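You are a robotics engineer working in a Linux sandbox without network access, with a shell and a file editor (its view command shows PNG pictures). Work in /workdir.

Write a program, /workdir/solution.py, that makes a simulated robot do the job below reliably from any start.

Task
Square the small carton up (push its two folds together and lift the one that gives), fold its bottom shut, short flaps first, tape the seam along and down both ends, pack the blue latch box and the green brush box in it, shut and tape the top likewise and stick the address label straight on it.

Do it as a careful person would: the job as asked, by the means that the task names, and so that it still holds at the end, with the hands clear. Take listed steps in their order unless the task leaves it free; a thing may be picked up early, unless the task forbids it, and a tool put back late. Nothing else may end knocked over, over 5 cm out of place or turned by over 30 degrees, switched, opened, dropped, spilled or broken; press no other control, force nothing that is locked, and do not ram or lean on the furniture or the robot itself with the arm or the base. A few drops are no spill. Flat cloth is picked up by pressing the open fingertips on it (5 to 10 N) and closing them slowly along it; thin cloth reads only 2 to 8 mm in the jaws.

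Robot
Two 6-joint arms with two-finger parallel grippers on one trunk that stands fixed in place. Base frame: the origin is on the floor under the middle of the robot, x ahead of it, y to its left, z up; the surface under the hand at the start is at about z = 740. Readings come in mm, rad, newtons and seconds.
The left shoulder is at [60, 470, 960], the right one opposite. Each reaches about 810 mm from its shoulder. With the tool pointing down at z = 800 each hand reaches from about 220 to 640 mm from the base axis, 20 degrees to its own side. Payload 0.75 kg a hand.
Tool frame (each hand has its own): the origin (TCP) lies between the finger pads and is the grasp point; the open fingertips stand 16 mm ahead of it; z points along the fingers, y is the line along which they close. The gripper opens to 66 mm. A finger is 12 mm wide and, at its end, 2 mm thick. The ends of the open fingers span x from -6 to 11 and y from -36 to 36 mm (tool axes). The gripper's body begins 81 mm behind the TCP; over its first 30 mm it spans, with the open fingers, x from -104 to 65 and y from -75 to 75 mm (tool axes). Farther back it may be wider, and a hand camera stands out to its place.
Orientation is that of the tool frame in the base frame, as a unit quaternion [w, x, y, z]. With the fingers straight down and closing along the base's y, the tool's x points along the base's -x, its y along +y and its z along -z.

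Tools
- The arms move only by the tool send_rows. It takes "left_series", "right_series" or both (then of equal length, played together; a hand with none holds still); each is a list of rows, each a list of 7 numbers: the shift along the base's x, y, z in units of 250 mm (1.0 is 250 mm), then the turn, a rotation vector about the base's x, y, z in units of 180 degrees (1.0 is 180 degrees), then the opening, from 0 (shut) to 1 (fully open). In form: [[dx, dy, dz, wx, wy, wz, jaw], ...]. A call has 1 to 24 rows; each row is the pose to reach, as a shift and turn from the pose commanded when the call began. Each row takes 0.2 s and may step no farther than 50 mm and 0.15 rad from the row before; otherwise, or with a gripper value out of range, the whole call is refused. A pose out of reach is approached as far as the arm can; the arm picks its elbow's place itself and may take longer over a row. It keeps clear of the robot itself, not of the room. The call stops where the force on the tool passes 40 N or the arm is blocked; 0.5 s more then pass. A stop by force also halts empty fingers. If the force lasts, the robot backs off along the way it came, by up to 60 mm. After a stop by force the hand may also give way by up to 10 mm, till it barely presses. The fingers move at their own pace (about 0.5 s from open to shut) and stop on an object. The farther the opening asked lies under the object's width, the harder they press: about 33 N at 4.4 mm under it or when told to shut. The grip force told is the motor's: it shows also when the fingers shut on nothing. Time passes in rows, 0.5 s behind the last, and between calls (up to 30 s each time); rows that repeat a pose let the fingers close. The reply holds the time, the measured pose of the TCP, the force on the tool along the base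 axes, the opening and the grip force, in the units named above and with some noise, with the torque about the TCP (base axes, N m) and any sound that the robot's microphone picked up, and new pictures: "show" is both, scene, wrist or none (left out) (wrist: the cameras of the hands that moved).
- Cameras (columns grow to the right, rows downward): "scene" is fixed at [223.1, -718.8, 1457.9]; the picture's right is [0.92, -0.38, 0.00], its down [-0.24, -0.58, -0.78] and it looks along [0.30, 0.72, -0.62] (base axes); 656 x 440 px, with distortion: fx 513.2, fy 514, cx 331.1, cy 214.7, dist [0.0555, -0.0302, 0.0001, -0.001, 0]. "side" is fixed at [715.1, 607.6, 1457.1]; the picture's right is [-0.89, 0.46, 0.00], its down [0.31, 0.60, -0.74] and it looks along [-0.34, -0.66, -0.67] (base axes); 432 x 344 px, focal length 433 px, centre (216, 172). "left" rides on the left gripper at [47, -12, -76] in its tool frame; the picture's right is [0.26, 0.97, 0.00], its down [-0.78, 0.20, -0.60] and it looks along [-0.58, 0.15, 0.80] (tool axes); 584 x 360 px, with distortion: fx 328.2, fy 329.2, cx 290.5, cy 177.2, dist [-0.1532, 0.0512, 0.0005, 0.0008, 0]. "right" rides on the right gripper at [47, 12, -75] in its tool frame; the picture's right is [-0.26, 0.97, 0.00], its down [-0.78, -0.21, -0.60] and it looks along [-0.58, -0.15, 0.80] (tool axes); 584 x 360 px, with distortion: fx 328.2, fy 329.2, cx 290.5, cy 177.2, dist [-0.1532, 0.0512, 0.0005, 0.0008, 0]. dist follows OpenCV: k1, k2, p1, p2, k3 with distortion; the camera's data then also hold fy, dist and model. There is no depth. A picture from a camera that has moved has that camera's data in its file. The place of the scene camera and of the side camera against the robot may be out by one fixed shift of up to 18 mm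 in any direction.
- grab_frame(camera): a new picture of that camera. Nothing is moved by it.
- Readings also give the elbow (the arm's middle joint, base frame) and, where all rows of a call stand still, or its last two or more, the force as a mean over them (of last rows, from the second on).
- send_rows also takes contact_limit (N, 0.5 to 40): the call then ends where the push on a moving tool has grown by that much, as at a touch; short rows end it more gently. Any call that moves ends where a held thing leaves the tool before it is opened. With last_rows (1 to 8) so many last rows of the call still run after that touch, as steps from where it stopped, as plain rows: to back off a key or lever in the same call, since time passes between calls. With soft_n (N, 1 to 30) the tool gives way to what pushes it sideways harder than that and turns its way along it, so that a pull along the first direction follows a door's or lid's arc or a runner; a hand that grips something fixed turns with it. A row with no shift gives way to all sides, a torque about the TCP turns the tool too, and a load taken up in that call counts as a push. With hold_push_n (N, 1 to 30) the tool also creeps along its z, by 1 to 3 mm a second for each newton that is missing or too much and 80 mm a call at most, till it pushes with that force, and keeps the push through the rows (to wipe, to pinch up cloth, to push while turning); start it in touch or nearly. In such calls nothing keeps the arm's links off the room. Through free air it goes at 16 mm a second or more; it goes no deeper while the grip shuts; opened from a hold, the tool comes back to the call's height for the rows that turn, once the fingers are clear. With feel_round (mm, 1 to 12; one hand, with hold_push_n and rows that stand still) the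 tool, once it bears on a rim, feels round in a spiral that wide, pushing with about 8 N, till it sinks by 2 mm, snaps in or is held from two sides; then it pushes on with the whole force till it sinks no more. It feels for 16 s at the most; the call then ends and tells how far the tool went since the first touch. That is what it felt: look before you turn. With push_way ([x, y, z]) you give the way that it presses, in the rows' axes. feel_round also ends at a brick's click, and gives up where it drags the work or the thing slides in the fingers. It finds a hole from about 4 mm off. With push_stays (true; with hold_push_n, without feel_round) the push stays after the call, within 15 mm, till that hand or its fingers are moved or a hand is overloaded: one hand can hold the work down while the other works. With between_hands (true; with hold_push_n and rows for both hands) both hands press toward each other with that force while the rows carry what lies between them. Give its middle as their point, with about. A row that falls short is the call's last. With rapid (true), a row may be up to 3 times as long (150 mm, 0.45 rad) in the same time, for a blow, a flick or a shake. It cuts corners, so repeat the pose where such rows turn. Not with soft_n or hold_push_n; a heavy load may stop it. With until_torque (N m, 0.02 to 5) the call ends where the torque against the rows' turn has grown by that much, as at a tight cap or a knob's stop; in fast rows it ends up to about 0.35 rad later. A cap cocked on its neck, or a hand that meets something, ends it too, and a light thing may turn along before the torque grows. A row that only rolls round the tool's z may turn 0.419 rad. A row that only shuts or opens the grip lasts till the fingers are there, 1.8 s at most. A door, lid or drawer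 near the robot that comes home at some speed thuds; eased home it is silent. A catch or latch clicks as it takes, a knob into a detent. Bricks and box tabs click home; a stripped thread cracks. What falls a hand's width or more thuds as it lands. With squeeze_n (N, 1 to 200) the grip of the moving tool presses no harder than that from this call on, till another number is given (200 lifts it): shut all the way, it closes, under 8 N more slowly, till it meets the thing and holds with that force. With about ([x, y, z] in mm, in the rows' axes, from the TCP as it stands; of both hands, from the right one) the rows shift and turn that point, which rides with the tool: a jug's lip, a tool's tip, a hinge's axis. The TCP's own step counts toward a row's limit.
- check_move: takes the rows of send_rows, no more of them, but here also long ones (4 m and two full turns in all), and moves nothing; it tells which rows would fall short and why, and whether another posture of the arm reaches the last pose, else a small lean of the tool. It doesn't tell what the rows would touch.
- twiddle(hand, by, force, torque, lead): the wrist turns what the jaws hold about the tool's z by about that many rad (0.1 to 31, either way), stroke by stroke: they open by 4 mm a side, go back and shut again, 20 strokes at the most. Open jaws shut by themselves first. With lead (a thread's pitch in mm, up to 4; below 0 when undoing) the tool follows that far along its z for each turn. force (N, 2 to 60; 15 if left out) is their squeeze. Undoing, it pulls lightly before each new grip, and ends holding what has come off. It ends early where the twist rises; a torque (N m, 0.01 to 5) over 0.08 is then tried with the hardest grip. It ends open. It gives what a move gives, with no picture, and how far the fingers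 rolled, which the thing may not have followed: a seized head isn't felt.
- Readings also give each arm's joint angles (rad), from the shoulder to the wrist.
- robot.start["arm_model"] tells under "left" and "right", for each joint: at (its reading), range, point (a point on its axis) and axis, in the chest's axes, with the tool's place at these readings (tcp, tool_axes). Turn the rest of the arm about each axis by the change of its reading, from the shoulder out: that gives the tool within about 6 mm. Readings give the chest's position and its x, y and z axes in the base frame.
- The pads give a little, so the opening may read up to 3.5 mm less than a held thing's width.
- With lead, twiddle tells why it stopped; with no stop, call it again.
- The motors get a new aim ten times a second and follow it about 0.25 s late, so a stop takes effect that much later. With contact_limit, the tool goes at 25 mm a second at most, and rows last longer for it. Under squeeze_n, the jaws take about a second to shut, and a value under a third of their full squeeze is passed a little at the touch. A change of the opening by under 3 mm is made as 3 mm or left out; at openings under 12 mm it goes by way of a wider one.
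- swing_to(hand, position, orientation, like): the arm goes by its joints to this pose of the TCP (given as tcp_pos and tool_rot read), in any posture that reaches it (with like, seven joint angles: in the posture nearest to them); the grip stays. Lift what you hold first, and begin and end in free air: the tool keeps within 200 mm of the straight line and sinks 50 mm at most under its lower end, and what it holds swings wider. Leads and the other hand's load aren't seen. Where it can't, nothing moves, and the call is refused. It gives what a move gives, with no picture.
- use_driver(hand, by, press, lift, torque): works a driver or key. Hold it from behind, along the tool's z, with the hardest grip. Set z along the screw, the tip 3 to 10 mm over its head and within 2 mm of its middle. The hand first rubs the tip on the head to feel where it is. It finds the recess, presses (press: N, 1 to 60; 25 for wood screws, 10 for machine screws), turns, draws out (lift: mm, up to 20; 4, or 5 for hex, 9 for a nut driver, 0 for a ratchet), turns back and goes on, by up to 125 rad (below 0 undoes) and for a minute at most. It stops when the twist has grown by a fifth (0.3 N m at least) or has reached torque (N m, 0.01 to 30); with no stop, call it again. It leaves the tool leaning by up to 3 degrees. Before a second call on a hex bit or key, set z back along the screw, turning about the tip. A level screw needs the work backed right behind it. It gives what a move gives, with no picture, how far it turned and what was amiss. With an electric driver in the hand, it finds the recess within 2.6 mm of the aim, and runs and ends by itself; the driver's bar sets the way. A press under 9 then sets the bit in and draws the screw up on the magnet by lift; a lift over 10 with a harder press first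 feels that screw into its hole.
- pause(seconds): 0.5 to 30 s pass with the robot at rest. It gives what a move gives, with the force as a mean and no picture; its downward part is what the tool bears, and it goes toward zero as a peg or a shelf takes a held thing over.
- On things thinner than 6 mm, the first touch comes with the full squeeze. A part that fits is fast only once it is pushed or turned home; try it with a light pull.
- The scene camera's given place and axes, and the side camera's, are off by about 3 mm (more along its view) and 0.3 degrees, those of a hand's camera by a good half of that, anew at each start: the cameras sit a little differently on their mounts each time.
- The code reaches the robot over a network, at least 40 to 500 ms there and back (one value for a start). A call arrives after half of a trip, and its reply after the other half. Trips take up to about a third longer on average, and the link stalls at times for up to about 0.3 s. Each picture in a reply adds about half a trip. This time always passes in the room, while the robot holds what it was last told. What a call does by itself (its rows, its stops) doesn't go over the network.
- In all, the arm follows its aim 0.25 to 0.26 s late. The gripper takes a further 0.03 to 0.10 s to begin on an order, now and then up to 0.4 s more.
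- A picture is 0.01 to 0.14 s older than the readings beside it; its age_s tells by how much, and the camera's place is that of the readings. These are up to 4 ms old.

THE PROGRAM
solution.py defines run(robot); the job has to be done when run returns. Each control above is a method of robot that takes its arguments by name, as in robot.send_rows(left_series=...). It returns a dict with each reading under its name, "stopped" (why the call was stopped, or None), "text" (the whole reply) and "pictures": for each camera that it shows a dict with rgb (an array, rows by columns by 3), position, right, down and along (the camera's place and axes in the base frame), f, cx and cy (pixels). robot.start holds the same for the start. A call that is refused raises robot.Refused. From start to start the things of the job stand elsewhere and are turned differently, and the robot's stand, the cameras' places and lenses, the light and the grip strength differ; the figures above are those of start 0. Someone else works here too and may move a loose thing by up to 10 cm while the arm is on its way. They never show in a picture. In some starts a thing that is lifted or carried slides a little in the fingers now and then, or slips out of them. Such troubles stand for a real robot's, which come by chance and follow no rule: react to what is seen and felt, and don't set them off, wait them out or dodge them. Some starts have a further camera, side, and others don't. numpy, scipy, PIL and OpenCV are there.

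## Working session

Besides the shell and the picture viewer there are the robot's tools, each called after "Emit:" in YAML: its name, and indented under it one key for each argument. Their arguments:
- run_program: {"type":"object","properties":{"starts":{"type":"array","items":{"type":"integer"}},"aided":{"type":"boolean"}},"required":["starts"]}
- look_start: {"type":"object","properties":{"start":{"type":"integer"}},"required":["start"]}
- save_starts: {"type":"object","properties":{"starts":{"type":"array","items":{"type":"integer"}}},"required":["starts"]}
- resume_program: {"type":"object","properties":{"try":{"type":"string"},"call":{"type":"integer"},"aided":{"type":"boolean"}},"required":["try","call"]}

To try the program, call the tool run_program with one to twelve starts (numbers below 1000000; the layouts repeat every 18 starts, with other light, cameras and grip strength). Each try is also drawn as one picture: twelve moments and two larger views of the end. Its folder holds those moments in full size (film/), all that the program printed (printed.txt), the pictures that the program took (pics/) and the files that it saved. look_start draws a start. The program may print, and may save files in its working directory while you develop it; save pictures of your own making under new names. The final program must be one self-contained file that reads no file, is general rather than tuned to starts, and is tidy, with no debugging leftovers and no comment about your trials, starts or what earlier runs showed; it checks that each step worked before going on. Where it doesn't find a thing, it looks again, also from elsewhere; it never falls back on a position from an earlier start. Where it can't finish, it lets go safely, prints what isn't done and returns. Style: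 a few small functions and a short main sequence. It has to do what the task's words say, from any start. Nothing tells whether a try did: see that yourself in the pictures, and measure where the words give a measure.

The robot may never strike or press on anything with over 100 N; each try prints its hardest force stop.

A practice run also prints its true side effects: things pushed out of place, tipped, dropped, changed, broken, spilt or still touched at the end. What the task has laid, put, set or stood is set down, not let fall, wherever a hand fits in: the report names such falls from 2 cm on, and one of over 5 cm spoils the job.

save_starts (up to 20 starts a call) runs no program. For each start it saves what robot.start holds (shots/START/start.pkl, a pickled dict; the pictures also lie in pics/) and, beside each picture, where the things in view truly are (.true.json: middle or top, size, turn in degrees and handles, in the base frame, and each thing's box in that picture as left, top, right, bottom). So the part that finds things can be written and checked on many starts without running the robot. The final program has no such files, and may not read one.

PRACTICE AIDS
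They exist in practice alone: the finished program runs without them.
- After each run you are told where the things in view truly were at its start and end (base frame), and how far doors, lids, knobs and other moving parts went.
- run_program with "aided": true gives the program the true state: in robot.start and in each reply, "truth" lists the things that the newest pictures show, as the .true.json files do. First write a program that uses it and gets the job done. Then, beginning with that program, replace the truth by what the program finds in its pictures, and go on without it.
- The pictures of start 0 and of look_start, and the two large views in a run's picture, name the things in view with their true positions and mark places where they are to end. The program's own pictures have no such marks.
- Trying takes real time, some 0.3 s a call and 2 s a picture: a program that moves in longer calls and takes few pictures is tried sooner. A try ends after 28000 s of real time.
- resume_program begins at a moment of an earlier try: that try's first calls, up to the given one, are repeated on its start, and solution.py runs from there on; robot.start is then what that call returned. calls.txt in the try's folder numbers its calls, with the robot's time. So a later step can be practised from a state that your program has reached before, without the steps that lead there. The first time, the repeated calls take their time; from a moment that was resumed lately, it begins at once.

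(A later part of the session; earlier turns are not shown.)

```bash
cd /workdir && ls -la . src dev && cat src/a_motion.py
```

```text
.:
total 68
drwxr-xr-x 10 agent agent  4096 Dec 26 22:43 .
drwxr-xr-x 22 root  root   4096 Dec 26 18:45 ..
drwxr-xr-x  2 agent agent  4096 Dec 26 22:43 __pycache__
drwxr-xr-x  2 agent agent  4096 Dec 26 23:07 dev
drwxr-xr-x  2 agent agent  4096 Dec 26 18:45 pics
drwxr-xr-x 57 agent agent  4096 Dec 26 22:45 runs
drwxr-xr-x 20 agent agent  4096 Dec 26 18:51 shots
-rw-r--r--  1 agent agent 19175 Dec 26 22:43 solution.py
drwxr-xr-x  2 agent agent  4096 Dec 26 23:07 src
drwxr-xr-x  3 agent agent  4096 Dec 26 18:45 start0
drwxr-xr-x  2 agent agent  4096 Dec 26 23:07 tmp

dev:
total 248
drwxr-xr-x  2 agent agent  4096 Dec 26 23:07 .
drwxr-xr-x 10 agent agent  4096 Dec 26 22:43 ..
-rw-r--r--  1 agent agent   629 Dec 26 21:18 build.py
-rw-r--r--  1 agent agent  3535 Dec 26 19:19 calib_test.py
-rw-r--r--  1 agent agent   305 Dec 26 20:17 calls.py
-rw-r--r--  1 agent agent   803 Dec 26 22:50 chroma.py
-rw-r--r--  1 agent agent  2420 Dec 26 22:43 collect.py
-rw-r--r--  1 agent agent 10015 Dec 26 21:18 core.py
-rw-r--r--  1 agent agent   962 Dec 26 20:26 crop.py
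-rw-r--r--  1 agent agent  5893 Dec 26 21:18 devtools.py
-rw-r--r--  1 agent agent  4815 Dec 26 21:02 dry.py
-rw-r--r--  1 agent agent  1762 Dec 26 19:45 e1.py
-rw-r--r--  1 agent agent  2207 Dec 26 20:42 e10.py
-rw-r--r--  1 agent agent  2065 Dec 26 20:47 e11.py
-rw-r--r--  1 agent agent  2391 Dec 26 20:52 e12.py
-rw-r--r--  1 agent agent  3515 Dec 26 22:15 e13.py
-rw-r--r--  1 agent agent  2192 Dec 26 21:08 e14.py
-rw-r--r--  1 agent agent  1274 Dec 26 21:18 e15.py
-rw-r--r--  1 agent agent  1010 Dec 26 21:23 e16.py
-rw-r--r--  1 agent agent  1487 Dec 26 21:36 e17.py
-rw-r--r--  1 agent agent  1277 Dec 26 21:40 e18.py
-rw-r--r--  1 agent agent  2865 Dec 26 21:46 e19.py
-rw-r--r--  1 agent agent   952 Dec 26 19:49 e2.py
-rw-r--r--  1 agent agent  1275 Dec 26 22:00 e20.py
-rw-r--r--  1 agent agent  1758 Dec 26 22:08 e21.py
-rw-r--r--  1 agent agent  3737 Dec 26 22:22 e22.py
-rw-r--r--  1 agent agent  1426 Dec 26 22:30 e23.py
-rw-r--r--  1 agent agent  1458 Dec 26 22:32 e24.py
-rw-r--r--  1 agent agent  1383 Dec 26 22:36 e25.py
-rw-r--r--  1 agent agent  1361 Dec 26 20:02 e3.py
-rw-r--r--  1 agent agent  1913 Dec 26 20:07 e4.py
-rw-r--r--  1 agent agent  1003 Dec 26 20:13 e5.py
-rw-r--r--  1 agent agent  1338 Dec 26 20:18 e6.py
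-rw-r--r--  1 agent agent  1288 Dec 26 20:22 e7.py
-rw-r--r--  1 agent agent  1000 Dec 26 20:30 e8.py
-rw-r--r--  1 agent agent   952 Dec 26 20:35 e9.py
-rw-r--r--  1 agent agent  3772 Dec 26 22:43 fake.py
-rw-r--r--  1 agent agent  1733 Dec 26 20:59 geo.py
-rw-r--r--  1 agent agent  2490 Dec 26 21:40 gun.py
-rw-r--r--  1 agent agent  1585 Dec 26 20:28 jointdata.py
-rw-r--r--  1 agent agent  1391 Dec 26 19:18 kin.py
-rwxr-xr-x  1 agent agent   281 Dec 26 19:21 last.sh
-rw-r--r--  1 agent agent  1642 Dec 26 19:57 layouts.py
-rw-r--r--  1 agent agent  5650 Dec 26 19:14 lib0.py
-rw-r--r--  1 agent agent   773 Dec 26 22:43 mk.py
-rw-r--r--  1 agent agent   832 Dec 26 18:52 mont.py
-rw-r--r--  1 agent agent  2386 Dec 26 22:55 off.py
-rw-r--r--  1 agent agent  1692 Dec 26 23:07 scene.py
-rw-r--r--  1 agent agent  1609 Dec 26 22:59 t_cal.py
-rw-r--r--  1 agent agent   668 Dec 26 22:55 t_dump.py
-rw-r--r--  1 agent agent  2085 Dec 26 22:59 t_find.py
-rw-r--r--  1 agent agent  1546 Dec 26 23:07 t_plan.py
-rw-r--r--  1 agent agent  3050 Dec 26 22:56 t_study.py
-rw-r--r--  1 agent agent  2121 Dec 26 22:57 t_study2.py
-rw-r--r--  1 agent agent  1143 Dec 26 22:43 tools.py
-rw-r--r--  1 agent agent   821 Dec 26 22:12 tops.py
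-rw-r--r--  1 agent agent  1219 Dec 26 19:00 vis.py

src:
total 56
drwxr-xr-x  2 agent agent  4096 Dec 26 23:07 .
drwxr-xr-x 10 agent agent  4096 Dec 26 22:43 ..
-rw-r--r--  1 agent agent 15900 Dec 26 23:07 a_motion.py
-rw-r--r--  1 agent agent 12135 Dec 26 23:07 b_sight.py
-rw-r--r--  1 agent agent  8094 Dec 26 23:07 c_look.py
-rw-r--r--  1 agent agent 11293 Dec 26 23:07 d_plan.py
"""Squares a flat carton up, shuts and tapes its bottom, packs it, shuts and tapes its top and labels it."""
import collections
import itertools
import math

import cv2
import numpy as np
from scipy.ndimage import map_coordinates
from scipy.optimize import least_squares
from scipy.spatial.transform import Rotation

# Lengths are in mm, forces in N; headings, leans and bends are in degrees, joint angles in rad.
X, Y, Z = np.eye(3)
TABLE = 740.
HANDS = ('left', 'right')
SIDE = {'left': 1, 'right': -1}
SHOULDER = {'left': np.array([60., 470., 960.]), 'right': np.array([60., -470., 960.])}
UPPER, CRANK, FORE, HAND, TIP, SPAN = 300., 60., 300., 199.7, 16., 66.
LOW = np.array([-3.05, -1.81, 0.04, -3.05, -1.83, -3.05])
HIGH = np.array([3.05, 1.22, 3.10, 3.05, 2.19, 3.05])
LAG = np.radians([0.18, 1.2, 0.53, 0.13, 0.17, 0.2])          # friction: how far a moving joint trails its command
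GIVE = np.radians([0.3, 0.26, 0.17, 0.7, 0.5, 3.3]) / 1000    # softness of the joints, per N mm


class Failed(Exception):
    """A step did not work."""


def check(holds, trouble):
    if not holds:
        raise Failed(trouble)


# ---------------------------------------------------------------- geometry

def vec(*v):
    return np.array(v, float)


def unit(v):
    return np.asarray(v, float) / np.linalg.norm(v)


def flat(heading):
    return vec(math.cos(math.radians(heading)), math.sin(math.radians(heading)), 0)


def bearing(v):
    return math.degrees(math.atan2(v[1], v[0]))


def nearest(heading, wanted, period=180):
    """The equivalent of a heading that lies nearest to the wanted one."""
    return (heading - wanted + period / 2) % period - period / 2 + wanted


def turn(w):
    return cv2.Rodrigues(np.asarray(w, float))[0]


def rot(axis, degrees):
    return turn(unit(axis) * math.radians(degrees))


def rotvec(R):
    return Rotation.from_matrix(R).as_rotvec()


def ry(a):
    return np.array([[math.cos(a), 0, math.sin(a)], [0, 1, 0], [-math.sin(a), 0, math.cos(a)]])


def rz(a):
    return np.array([[math.cos(a), -math.sin(a), 0], [math.sin(a), math.cos(a), 0], [0, 0, 1]])


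def frame(z, y):
    """Axes with z along z and y as near to y as can be."""
    z = unit(z)
    y = unit(y - z * np.dot(y, z))
    return np.column_stack([np.cross(y, z), y, z])


def tilt(heading, lean, roll=0):
    """The tool pointing down, its fingers leaned toward a heading, rolled about itself."""
    return rz(math.radians(heading)) @ ry(math.radians(180 - lean)) @ rz(math.radians(roll))


def tip(point, R, local=TIP * Z):
    """The tool pose that puts the fingertips, or another point of the tool, at a point."""
    return point - R @ local, R


def moved(pose, by):
    return pose[0] + by, pose[1]


def swung(pose, point, R):
    return point + R @ (pose[0] - point), R @ pose[1]


def leaning(toward, lean, y):
    """The tool pointing down with its body leaned toward a direction, closing along y."""
    c, s, _ = flat(lean)
    return frame(-c * Z - s * toward, y)


def blend(a, b, t):
    return a[0] + t * (b[0] - a[0]), turn(t * rotvec(b[1] @ a[1].T)) @ a[1]


def steps(a, b, mm, rad):
    longest = max(np.linalg.norm(b[0] - a[0]) / mm, np.linalg.norm(rotvec(b[1] @ a[1].T)) / rad)
    return max(1, math.ceil(longest - 1e-6))


def grid(*ranges):
    return np.array(list(itertools.product(*ranges)), float)


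class Thing:
    """An upright block: its middle, the heading of its length, and half its length, width and height."""

    def __init__(self, centre, heading, half=(0, 0, 0)):
        self.centre, self.heading, self.half = vec(*centre), heading, vec(*half)
        self.along, self.across = flat(heading), flat(heading - 90)
        self.axes = np.array([self.along, self.across, Z])

    def at(self, along, across=0., up=0.):
        return self.centre + vec(along, across, up) @ self.axes

    def local(self, points):
        return (points - self.centre) @ self.axes.T

    def block(self, centre, half):
        return Thing(self.at(*centre), self.heading, half)

    def points(self, n=2):
        return self.centre + grid(*(np.linspace(-h, h, k) for h, k in zip(self.half, (n, n, 2)))) @ self.axes

    def distance(self, points):
        out = np.abs(self.local(points)) - self.half
        return (np.linalg.norm(np.maximum(out, 0), axis=-1) + np.minimum(out.max(axis=-1), 0)).min()


PLINTH = Thing((-130, 0, 730), 0, (300, 700, 100))
BODY = np.vstack([grid((-25, 25), range(-75, 76, 25), (-81, -111)), grid((-104, -78, -52), (-25, 25), (-81, -125)),
                  grid((40, 65), (-32, 0, 32), (-66, -105)), grid((-32, 32), (-32, 32), (-150, -190, -230))])


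def hull(pose, gap):
    """Points on the outside of a hand."""
    fingers = [(x, side * (gap / 2 + 2 + 26 * t), TIP - 97 * t)
               for t in (0, .2, .4, .7) for x in (-6 - 19 * t, 11 + 19 * t) for side in (1, -1)]
    return pose[0] + np.vstack([fingers, BODY]) @ pose[1].T


# ---------------------------------------------------------------- the arms

def forward(hand, q):
    s = -SIDE[hand]
    waist = rz(s * q[0])
    fore = waist @ ry(q[1] + q[2])
    R = fore @ rz(s * q[3]) @ ry(q[4]) @ rz(s * q[5])
    return SHOULDER[hand] + waist @ ry(q[1]) @ vec(CRANK, 0, UPPER) + FORE * fore[:, 2] + HAND * R[:, 2], R


def inverse(hand, pose, near=None):
    """Joint angles for a pose, nearest to near or else in the usual posture; beyond reach the arm is stretched."""
    (p, R), s = pose, -SIDE[hand]
    w = p - HAND * R[:, 2] - SHOULDER[hand]
    upper, crank = math.hypot(UPPER, CRANK), math.atan2(CRANK, UPPER)
    d = np.clip(np.linalg.norm(w), 100, upper + FORE - 1)
    bend = math.acos((d * d - upper ** 2 - FORE ** 2) / (2 * upper * FORE))
    lift = math.atan2(math.hypot(w[0], w[1]), w[2]) - math.atan2(FORE * math.sin(bend), upper + FORE * math.cos(bend))
    q = [s * math.atan2(w[1], w[0]), lift - crank, bend + crank]
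    M = (rz(s * q[0]) @ ry(q[1] + q[2])).T @ R
    options = [vec(*q, s * math.atan2(k * M[1, 2], k * M[0, 2]), k * math.acos(np.clip(M[2, 2], -1, 1)),
                   s * math.atan2(k * M[2, 1], -k * M[2, 0])) for k in (1, -1)]
    if near is None:
        return options[0]
    return min((o + 2 * math.pi * np.round((near - o) / (2 * math.pi)) for o in options), key=lambda o: np.abs(o - near).sum())


def ease(hand, pose):
    """How far, in about mm, a pose lies from the end of the arm's reach, its joints' limits and a straight wrist."""
    q = inverse(hand, pose)
    reach = np.linalg.norm(pose[0] - HAND * pose[1][:, 2] - SHOULDER[hand])
    return min(603 - reach, reach - 230, 150 * (q - LOW).min(), 150 * (HIGH - q).min(), 150 * (q[4] - 0.12))


def droop(hand, q):
    """How far the arm's weight turns its joints from where they are told to be."""
    p, R = forward(hand, q)
    return np.radians([0, 0.0027 * math.hypot(*(p - 100 * R[:, 2] - SHOULDER[hand])[:2]), 0.22, 0, 0, 0])


def give(hand, q, force, local):
    """How far the joints must be told past their angles for a point of the tool to exert a force."""
    if not force.any():
        return np.zeros(6)
    places = [p + R @ local for p, R in (forward(hand, q + d) for d in np.vstack([np.zeros(6), 1e-5 * np.eye(6)]))]
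    return GIVE * ((np.array(places[1:]) - places[0]) @ force) / 1e-5


def axes_of(picture):
    return np.column_stack([picture[k] for k in ('right', 'down', 'along')])


class Arm:
    """One arm: what it reads (q), how far that is off (offset), where it is to be (aim) and what it was told."""

    def __init__(self, hand, start):
        self.hand, self.offset, self.jaw = hand, np.zeros(6), 1.
        self.push, self.point = np.zeros(3), TIP * Z
        self.weight, self.mass = 0., np.zeros(3)
        self.read(start)
        self.settle()
        (p, R), picture = self.reading, start['pictures'][hand]
        self.told = self.told[0], frame(-Z, R[:, 1])
        self.lens, self.askew = (R.T @ (picture['position'] - p), R.T @ axes_of(picture)), np.zeros(6)

    def read(self, reply):
        w, x, y, z = reply[self.hand + '_tool_rot']
        self.reading = vec(*reply[self.hand + '_tcp_pos']), Rotation.from_quat([x, y, z, w]).as_matrix()
        self.q = inverse(self.hand, self.reading, np.delete(reply[self.hand + '_joint angles'], 2))
        self.gap, self.force = reply[self.hand + '_finger_gap'], vec(*reply[self.hand + '_contact_force'])
        self.torque = 1000 * vec(*reply[self.hand + '_wrist_torque'])

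    def settle(self):
        """After a stop, the robot counts from where the arm is."""
        self.told = forward(self.hand, self.q - droop(self.hand, self.q))
        self.aim, self.sag, self.push = self.q + self.offset, np.zeros(6), np.zeros(3)

    @property
    def pose(self):
        return forward(self.hand, self.q + self.offset)

    @property
    def goal(self):
        return forward(self.hand, self.aim)

    @property
    def miss(self):
        return self.pose[0] - self.goal[0]

    def where(self, local=TIP * Z):
        p, R = self.pose
        return p + R @ local

    def commands(self, joints, push):
        """Poses to command for a run of true joint angles, leading each joint by its friction and its load."""
        poses, play, last = [], np.zeros(6), self.aim
        for q, force in zip(joints, np.linspace(self.push, push, len(joints) + 1)[1:]):
            play, last = np.clip(play + (q - last) / math.radians(0.15), -1, 1), q
            rest = q - self.offset + self.sag - droop(self.hand, q)
            rest += give(self.hand, q, force, self.point) + give(self.hand, q, self.weight * Z, self.mass)
            poses.append(forward(self.hand, rest + LAG * play))
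        self.push = push
        return poses + [poses[-1], forward(self.hand, rest)]


class Body:
    """Both arms, moved by true poses among the things on the table."""

    def __init__(self, robot):
        self.robot, self.heard = robot, ''
        self.arm = {h: Arm(h, robot.start) for h in HANDS}
        self.left, self.right = self.arm['left'], self.arm['right']
        self.things = {'plinth': PLINTH}

    def take(self, reply):
        self.heard += reply['text'].partition('heard')[2].partition('\n')[0]
        for arm in self.arm.values():
            arm.read(reply)
        return reply['stopped']

    def wait(self, seconds):
        self.take(self.robot.pause(seconds=seconds))

    def grip(self, hand, jaw):
        self.arm[hand].jaw = jaw
        if self.take(self.robot.send_rows(**{hand + '_series': [[0] * 6 + [jaw]] * 4})):
            self.arm[hand].settle()
        return self.arm[hand].gap

    def play(self, joints, jaws=None, push=None):
        """Runs the arms through lists of joint angles, one a row. False if the robot stopped them."""
        arms = [self.arm[h] for h in joints]
        poses = {a: [a.told] + a.commands(joints[a.hand], (push or {}).get(a.hand, a.push)) for a in arms}
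        rows = {a: [] for a in arms}
        for i in range(1, len(poses[arms[0]])):
            n = max(steps(p[i - 1], p[i], 48, 0.145) for p in poses.values())
            for a in arms:
                rows[a] += [blend(poses[a][i - 1], poses[a][i], k / n) for k in range(1, n + 1)]
        count = len(rows[arms[0]])
        opening = {a: np.interp(range(count), [-1, count - 3], [a.jaw, (jaws or {}).get(a.hand, a.jaw)]) for a in arms}
        for chunk in np.array_split(np.arange(count), math.ceil(count / 24)):
            series = {a.hand + '_series': [[*(rows[a][i][0] - a.told[0]) / 250, *rotvec(rows[a][i][1] @ a.told[1].T) / math.pi,
                                            opening[a][i]] for i in chunk] for a in arms}
            stopped = self.take(self.robot.send_rows(**{k: np.array(v).tolist() for k, v in series.items()}))
            for a in arms:
                a.told, a.jaw = rows[a][chunk[-1]], float(opening[a][chunk[-1]])
                if stopped:
                    a.settle()
            if stopped:
                return False
        for a in arms:
            a.aim = joints[a.hand][-1]
        return True

    def move(self, ways, speed=30, jaws=None, push=None):
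        """Takes each hand straight from pose to pose of its list, both in step; speed is in mm a row."""
        ways = {h: [self.arm[h].goal] + (w if isinstance(w, list) else [w]) for h, w in ways.items()}
        joints = {h: [self.arm[h].aim] for h in ways}
        for i in range(1, min(map(len, ways.values()))):
            n = max(steps(w[i - 1], w[i], speed, min(0.12, speed / 120)) for w in ways.values())
            for h, w in ways.items():
                for k in range(1, n + 1):
                    joints[h].append(np.clip(inverse(h, blend(w[i - 1], w[i], k / n), joints[h][-1]), LOW, HIGH))
        return self.play({h: q[1:] for h, q in joints.items()}, jaws, push)

    def shift(self, by, speed=20, jaws=None, push=None):
        return self.move({h: moved(self.arm[h].goal, d) for h, d in by.items()}, speed, jaws, push)

    def clearance(self, points, ignore=()):
        return min(thing.distance(points) for name, thing in self.things.items() if name not in ignore)

    def room(self, hand, pose, gap=SPAN, ignore=()):
        """The least margin, in mm, of a hand at a pose: to its arm's limits, to the table and to the things."""
        points = hull(pose, gap)
        return min(ease(hand, pose), points[16:, 2].min() - TABLE + 10, self.clearance(points, ignore))

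    def route(self, hand, pose):
        """Joint angles from where the arm is to a pose, going over the things as low as is safe."""
        def points(q):
            return hull(forward(hand, q), SPAN)

        def lifted(q, level):
            return inverse(hand, moved(forward(hand, q), max(0, level - points(q)[:, 2].min()) * Z), q)

        def margin(path):
            return min(min(self.clearance(p), p[:, 2].min() - TABLE) for p in map(points, path))

        ends, paths = [self.arm[hand].aim, np.clip(inverse(hand, pose), LOW, HIGH)], []
        for level in (0, 850, 900, 950, 1000, 1040, 1080):
            stops = [ends[0], lifted(ends[0], level), lifted(ends[1], level), ends[1]]
            paths.append([ends[0]] + [q for a, b in zip(stops, stops[1:])
                                      for q in np.linspace(a, b, math.ceil(np.abs(b - a).max() / 0.11 - 1e-3) + 1)[1:]])
            if margin(paths[-1]) > min(25, margin(ends) - 2):
                return paths[-1]
        return max(paths, key=margin)

    def travel(self, goals, jaws=None):
        """Takes hands through free air to poses, by their joints."""
        for _ in range(3):
            paths = {h: np.array(self.route(h, pose)) for h, pose in goals.items()}
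            times = np.linspace(0, 1, max(3, *map(len, paths.values())))[1:]
            joints = {h: np.column_stack([np.interp(times, np.linspace(0, 1, len(p)), q) for q in p.T]) for h, p in paths.items()}
            if self.play(joints, jaws, {h: np.zeros(3) for h in goals}):
                astray = [self.arm[h] for h in goals if np.abs(self.arm[h].q + self.arm[h].offset - self.arm[h].aim).max() > 0.12]
                if not astray:
                    return
                for arm in astray:
                    arm.settle()
        raise Failed('an arm does not get where it is sent')

    def trim(self, *hands, within=1.5):
        """In free air: brings the hands onto their goals, and learns how far they sag."""
        for _ in range(4):
            off = [self.arm[h] for h in hands if np.linalg.norm(self.arm[h].miss) > within]
            if not off:
                return
            aims = {arm.hand: [arm.aim] for arm in off}
            for arm in off:
                arm.sag = np.clip(arm.sag + 0.7 * (arm.aim - arm.q - arm.offset), -0.03, 0.03)
                arm.aim = arm.q + arm.offset
            self.play(aims)

    def home(self, *hands):
        self.travel({h: tip(vec(310, 370 * SIDE[h], 1000), tilt(-25 * SIDE[h], 10)) for h in hands}, {h: 1 for h in hands})
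```

```bash
cd /workdir && cat src/b_sight.py
```

```text
# ---------------------------------------------------------------- the things' shapes

LONG, WIDE, FLAP, BOARD = 220., 150., 76., 3.5
HINGE = (50.7, 46.7)                     # of the long and of the short flaps, from the carton's middle
ON_FLAPS, ON_BOTTOM = TABLE + 126.3, TABLE + 52.3    # height of the middle of a standing carton
CUBE = grid((0, 1), (0, 1), (0, 1))
EDGES = np.array([(a, a | bit) for a in range(8) for bit in (1, 2, 4) if not a & bit])


def slab(corner, *sides):
    return corner + CUBE @ np.array(sides)


def cuboid(x, y, z):
    return slab(vec(x[0], y[0], z[0]), (x[1] - x[0]) * X, (y[1] - y[0]) * Y, (z[1] - z[0]) * Z)


def panels(corner_angle, bends, under):
    """Walls and flaps round the carton's middle, long and short in turn; the upper flaps have bends of their own."""
    side = WIDE * flat(corner_angle)
    corners = [-LONG / 2 * X - side / 2, LONG / 2 * X - side / 2, LONG / 2 * X + side / 2, -LONG / 2 * X + side / 2]
    for i, (a, b) in enumerate(zip(corners, corners[1:] + corners[:1])):
        along, half = unit(b - a), HINGE[i % 2]
        out = np.cross(along, Z)
        yield slab(a - half * Z, b - a, 2 * half * Z, BOARD * out)
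        for up, bend in ((Z, bends[i]), (-Z, under)):
            c, s, _ = flat(bend)
            yield slab(a + 3 * along + half * up, b - a - 6 * along, FLAP * (c * up - s * out), BOARD * (c * out + s * up))


def lying(corner_angle):
    """The carton on its front wall, round the middle of that wall; its length points to the fold that rises."""
    solids = np.array(list(panels(corner_angle, (0, 0, 0, 0), 0))) + WIDE / 2 * flat(corner_angle)
    return solids[..., [0, 2, 1]] + (TABLE + BOARD) * Z


def standing(level):
    def shape(corner_angle=90, *bends):
        return np.array(list(panels(corner_angle, bends or (0, 0, 0, 0), 0 if level == ON_FLAPS else 90))) + level * Z
    return shape


def plain(length, width, low, high):
    return lambda: cuboid((-length / 2, length / 2), (-width / 2, width / 2), (low, high))[None]


def tape_gun():
    """Handle and roll, round the roller; the length points from the handle to the roller."""
    roll = [cuboid((-53, 53), (-10.5, 10.5), (745, 793)) @ rot(Z, a) + vec(-104, 59, 0) for a in np.arange(8) * 22.5]
    return np.array(roll + [cuboid((-295, -172), (23, 43), (754, 784))])


def leaflet():
    return slab(vec(-210, -96, TABLE), 420 * X, vec(0, 135, 265), Y)[None]


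def placed(solids, x, y, heading):
    return solids @ rz(math.radians(heading)).T + vec(x, y, 0)


def bounds(solids, x, y, heading):
    low, high = solids.min(axis=(0, 1)), solids.max(axis=(0, 1))
    return Thing(placed((low + high) / 2, x, y, heading), heading, (high - low) / 2)


Kind = collections.namedtuple('Kind', 'name colours shape level distance')
BLUE = Kind('blue box', 'blue/table', plain(95, 50, TABLE, TABLE + 40), TABLE + 20, 240)
GREEN = Kind('green box', 'green/table', plain(85, 45, TABLE, TABLE + 32), TABLE + 16, 240)
LABEL = Kind('label', 'white/table grey tan', plain(114, 76, 814.6, 815), 815, 240)
GUN = Kind('tape gun', 'yellow orange/table', tape_gun, TABLE + 29, 340)
LEAFLET = Kind('leaflet', 'white/table grey', leaflet, TABLE, 450)
LYING = Kind('carton', 'tan/table', lying, TABLE + BOARD, 430)
INVERTED = Kind('carton', 'tan orange/table grey', standing(ON_FLAPS), ON_FLAPS, 400)
UPRIGHT = Kind('carton', 'tan orange/table grey', standing(ON_BOTTOM), ON_BOTTOM, 400)


# ---------------------------------------------------------------- pictures

COLOURS = {'table': (-0.27, 0.13), 'grey': (-0.08, -0.03), 'tan': (0.11, -0.25), 'blue': (-0.62, 0.48),
           'green': (-0.65, -0.33), 'yellow': (0.16, -0.95), 'orange': (0.33, -0.7)}    # log(R/G), log(B/G)
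SIZE, FOCAL = (680, 420), 328.
FINGER = np.vstack([grid((-6, 11), (0, 2), [TIP]), grid((-36, 30), (0, 30), [-72])])


class View:
    """A picture of a hand's camera, undistorted and sorted by colour."""

    def __init__(self, arm, picture):
        R = axes_of(picture) @ arm.lens[1].T
        self.arm, self.askew = arm, np.zeros(6)
        self.q = inverse(arm.hand, (picture['position'] - R @ arm.lens[0], R), arm.q)
        self.aim()
        own = np.array([[picture['f'], 0, picture['cx']], [0, picture['fy'], picture['cy']], [0, 0, 1]])
        new = np.array([[FOCAL, 0, SIZE[0] / 2], [0, FOCAL, SIZE[1] / 2], [0, 0, 1]])
        maps = cv2.initUndistortRectifyMap(own, vec(*picture['dist']), None, new, SIZE, cv2.CV_32FC1)
        smooth = cv2.GaussianBlur(np.float32(picture['rgb']) + 8, (0, 0), 0.8)
        rgb = cv2.remap(smooth, *maps, cv2.INTER_LINEAR, borderValue=(np.nan,) * 3)
        p, R = forward(arm.hand, self.q + arm.offset)
        fingers = self.draw([p + (FINGER + arm.gap / 2 * Y) * (1, side, 1) @ R.T for side in (1, -1)])
        self.free = np.isfinite(rgb[..., 0]) & (cv2.dilate(fingers, np.ones((11, 11))) == 0)
        self.rgb = np.nan_to_num(rgb, nan=8)
        tint = np.log(self.rgb[..., ::2] / self.rgb[..., 1:2])
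        table = self.free & (np.linalg.norm(tint - COLOURS['table'], axis=2) < 0.15) & (self.rgb[..., 1] > 55)
        self.bright = self.rgb[..., 1] / np.percentile(self.rgb[table if table.sum() > 5000 else self.free][:, 1], 70)
        if table.sum() > 5000:
            tint -= np.median(tint[table], axis=0) - COLOURS['table']
        kind = np.argmin([np.linalg.norm(tint - c, axis=2) for c in COLOURS.values()], axis=0)
        self.shows = {name: self.free & (kind == i) for i, name in enumerate(COLOURS)}
        self.shows['white'] = self.shows['grey'] & (self.bright > 0.85)
        self.shows['grey'] &= ~self.shows['white']
        for name in ('blue', 'green'):
            self.fill(name)

    def fill(self, colour):
        """Gives the stickers and print on a box the colour of the box."""
        mask = np.zeros(SIZE[::-1], np.uint8)
        for contour in cv2.findContours(np.uint8(self.shows[colour]), cv2.RETR_EXTERNAL, cv2.CHAIN_APPROX_SIMPLE)[0]:
            if cv2.contourArea(contour) > 100:
                cv2.fillConvexPoly(mask, cv2.convexHull(contour), 1)
        for name in ('table', 'grey', 'white'):
            self.shows[name] &= mask == 0
        self.shows[colour] |= self.free & (mask > 0)

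    def aim(self):
        """Works out where the camera truly was."""
        p, R = forward(self.arm.hand, self.q + self.arm.offset)
        askew = self.arm.askew + self.askew
        self.place, self.axes = p + R @ (self.arm.lens[0] + askew[:3]), R @ self.arm.lens[1] @ turn(askew[3:])

    def project(self, points):
        local = (points - self.place) @ self.axes
        return FOCAL * local[..., :2] / np.maximum(local[..., 2:], 10) + np.divide(SIZE, 2)

    def draw(self, solids):
        mask = np.zeros(SIZE[::-1], np.uint8)
        for corners in self.project(np.array(solids)):
            cv2.fillConvexPoly(mask, cv2.convexHull(np.int32(np.round(corners * 8))), 1, shift=3)
        return mask

    def evidence(self, colours):
        """For colours given as 'own/background': 1 where the picture shows the former, -1 for the latter, else 0."""
        own, background = (sum(self.shows[c] for c in part.split()) for part in colours.split('/'))
        return np.float32(own - background)

    def edges(self, solids, evidence, reach):
        """Points of the solids' outline (as corners and weights), its normals and where the picture shows it."""
        corners = solids.reshape(-1, 3)
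        ends = (8 * np.arange(len(solids))[:, None, None] + EDGES).reshape(-1, 2)
        counts = (np.linalg.norm(corners[ends[:, 0]] - corners[ends[:, 1]], axis=1) / 7).astype(int)
        share = np.concatenate([(np.arange(n) + 0.5) / n for n in counts if n])[:, None]
        ends = np.repeat(ends, counts, axis=0)
        a, b = corners[ends[:, 0]], corners[ends[:, 1]]
        pixels = self.project(a + share * (b - a))
        normals = (self.project(a + (share + 0.01) * (b - a)) - pixels)[:, ::-1] * (1, -1)
        normals /= np.linalg.norm(normals, axis=1, keepdims=True) + 1e-9
        mask = self.draw(solids)
        normals *= (sample(mask, pixels - 1.8 * normals) - sample(mask, pixels + 1.8 * normals))[:, None]
        on = np.flatnonzero(normals.any(axis=1))
        run = np.arange(-reach - 5, reach + 5.1, 0.5)
        total = np.cumsum(sample(evidence, pixels[on, None] + run[:, None] * normals[on, None], 1), axis=1)
        step = (2 * total[:, 10:-10] - total[:, :-20] - total[:, 20:]) / 10
        best = (step - 0.2 * np.abs(run[10:-10]) / reach).argmax(axis=1) if len(on) else on
        found = step[np.arange(len(on)), best] > 1.4
        on, out = on[found], run[10 + best[found], None] + 0.25
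        return ends[on], share[on], normals[on], pixels[on] + out * normals[on]

    def misfit(self, solids, edges):
        ends, share, normals, seen = edges
        a, b = solids.reshape(-1, 3)[ends.T]
        return ((self.project(a + share * (b - a)) - seen) * normals).sum(axis=1)


def sample(image, pixels, order=0):
    return map_coordinates(image, [pixels[..., 1], pixels[..., 0]], order=order, output=np.float32)


def fit(views, colours, shape, guess, spread, reaches=(25, 12, 6)):
    """The numbers, near the guess, with which shape lies on the edges in the pictures."""
    evidence, x = [view.evidence(colours) for view in views], np.zeros(len(guess))
    for reach in reaches:
        solids = shape(guess + x * spread)
        edges = [view.edges(solids, e, reach) for view, e in zip(views, evidence)]

        def residuals(x):
            solids = shape(guess + x * spread)
            r = np.concatenate([view.misfit(solids, e) for view, e in zip(views, edges)]) / (reach / 4)
            return np.r_[np.sign(r) * np.sqrt(np.log1p(r * r)) * 0.7, x]

        x = least_squares(residuals, x, max_nfev=8).x
    shape(guess + x * spread)
    return guess + x * spread


def hunt(views, colours, solids, xs, ys, headings):
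    """The place on a grid at which the solids' points fall on their colours and those round them do not."""
    middles = solids.mean(axis=1, keepdims=True)
    inner = (0.55 * solids[:, None] + 0.35 * solids[:, :, None] + 0.1 * middles[:, None]).reshape(-1, 3)
    inner = inner[np.random.default_rng(0).permutation(len(inner))[:120]]
    low, high = solids.min(axis=(0, 1)), solids.max(axis=(0, 1))
    rim = np.array([low + (high - low) * (a, b, 1) + (2 * a - 1, 2 * b - 1, 0) * vec(20, 20, 0)
                    for a, b in grid(*[np.linspace(0, 1, 5)] * 2) if a in (0, 1) or b in (0, 1)])
    places, scores = grid(xs, ys, [0])[:, None], np.zeros((len(headings), len(xs) * len(ys)))
    for view in views:
        evidence = view.evidence(colours)
        for score, heading in zip(scores, headings):
            inside, outside = (sample(evidence, view.project(places + placed(p, 0, 0, heading))) for p in (inner, rim))
            score += inside.mean(axis=1) - np.maximum(outside, 0).mean(axis=1)
    h, i = np.unravel_index(scores.argmax(), scores.shape)
    return vec(*places[i, 0, :2], headings[h])


def agreement(views, colours, solids):
    """How well the pictures show the solids (1 at best), and how many mm of their outline they confirm."""
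    inside, confirmed = [], 0
    for view in views:
        evidence = view.evidence(colours)
        inside.append(evidence[view.draw(solids) > 0])
        confirmed += 7 * (np.abs(view.misfit(solids, view.edges(solids, evidence, 4))) < 2.5).sum()
    inside = np.concatenate(inside)
    return inside.sum() / (np.abs(inside).sum() + 200), confirmed


def table_edges(views):
    """Where the table begins in front of the robot, and where it ends on the left."""
    def edge(run, points):
        votes = 0
        for view in views:
            lit = view.shows['table'] & (view.bright > 0.3) | view.shows['tan']
            votes = votes + sample(2. * lit - view.free, view.project(points)).reshape(len(run), -1).sum(axis=1)
        return run[np.cumsum(votes - 0.01).argmax()]

    xs, ys = np.arange(400, 150, -4), np.arange(100, 600, 4)
    front = edge(xs, grid(xs, range(-300, 200, 10), [TABLE]))
    return front, edge(ys, grid(ys, range(front + 20, 640, 10), [TABLE])[:, [1, 0, 2]])
```

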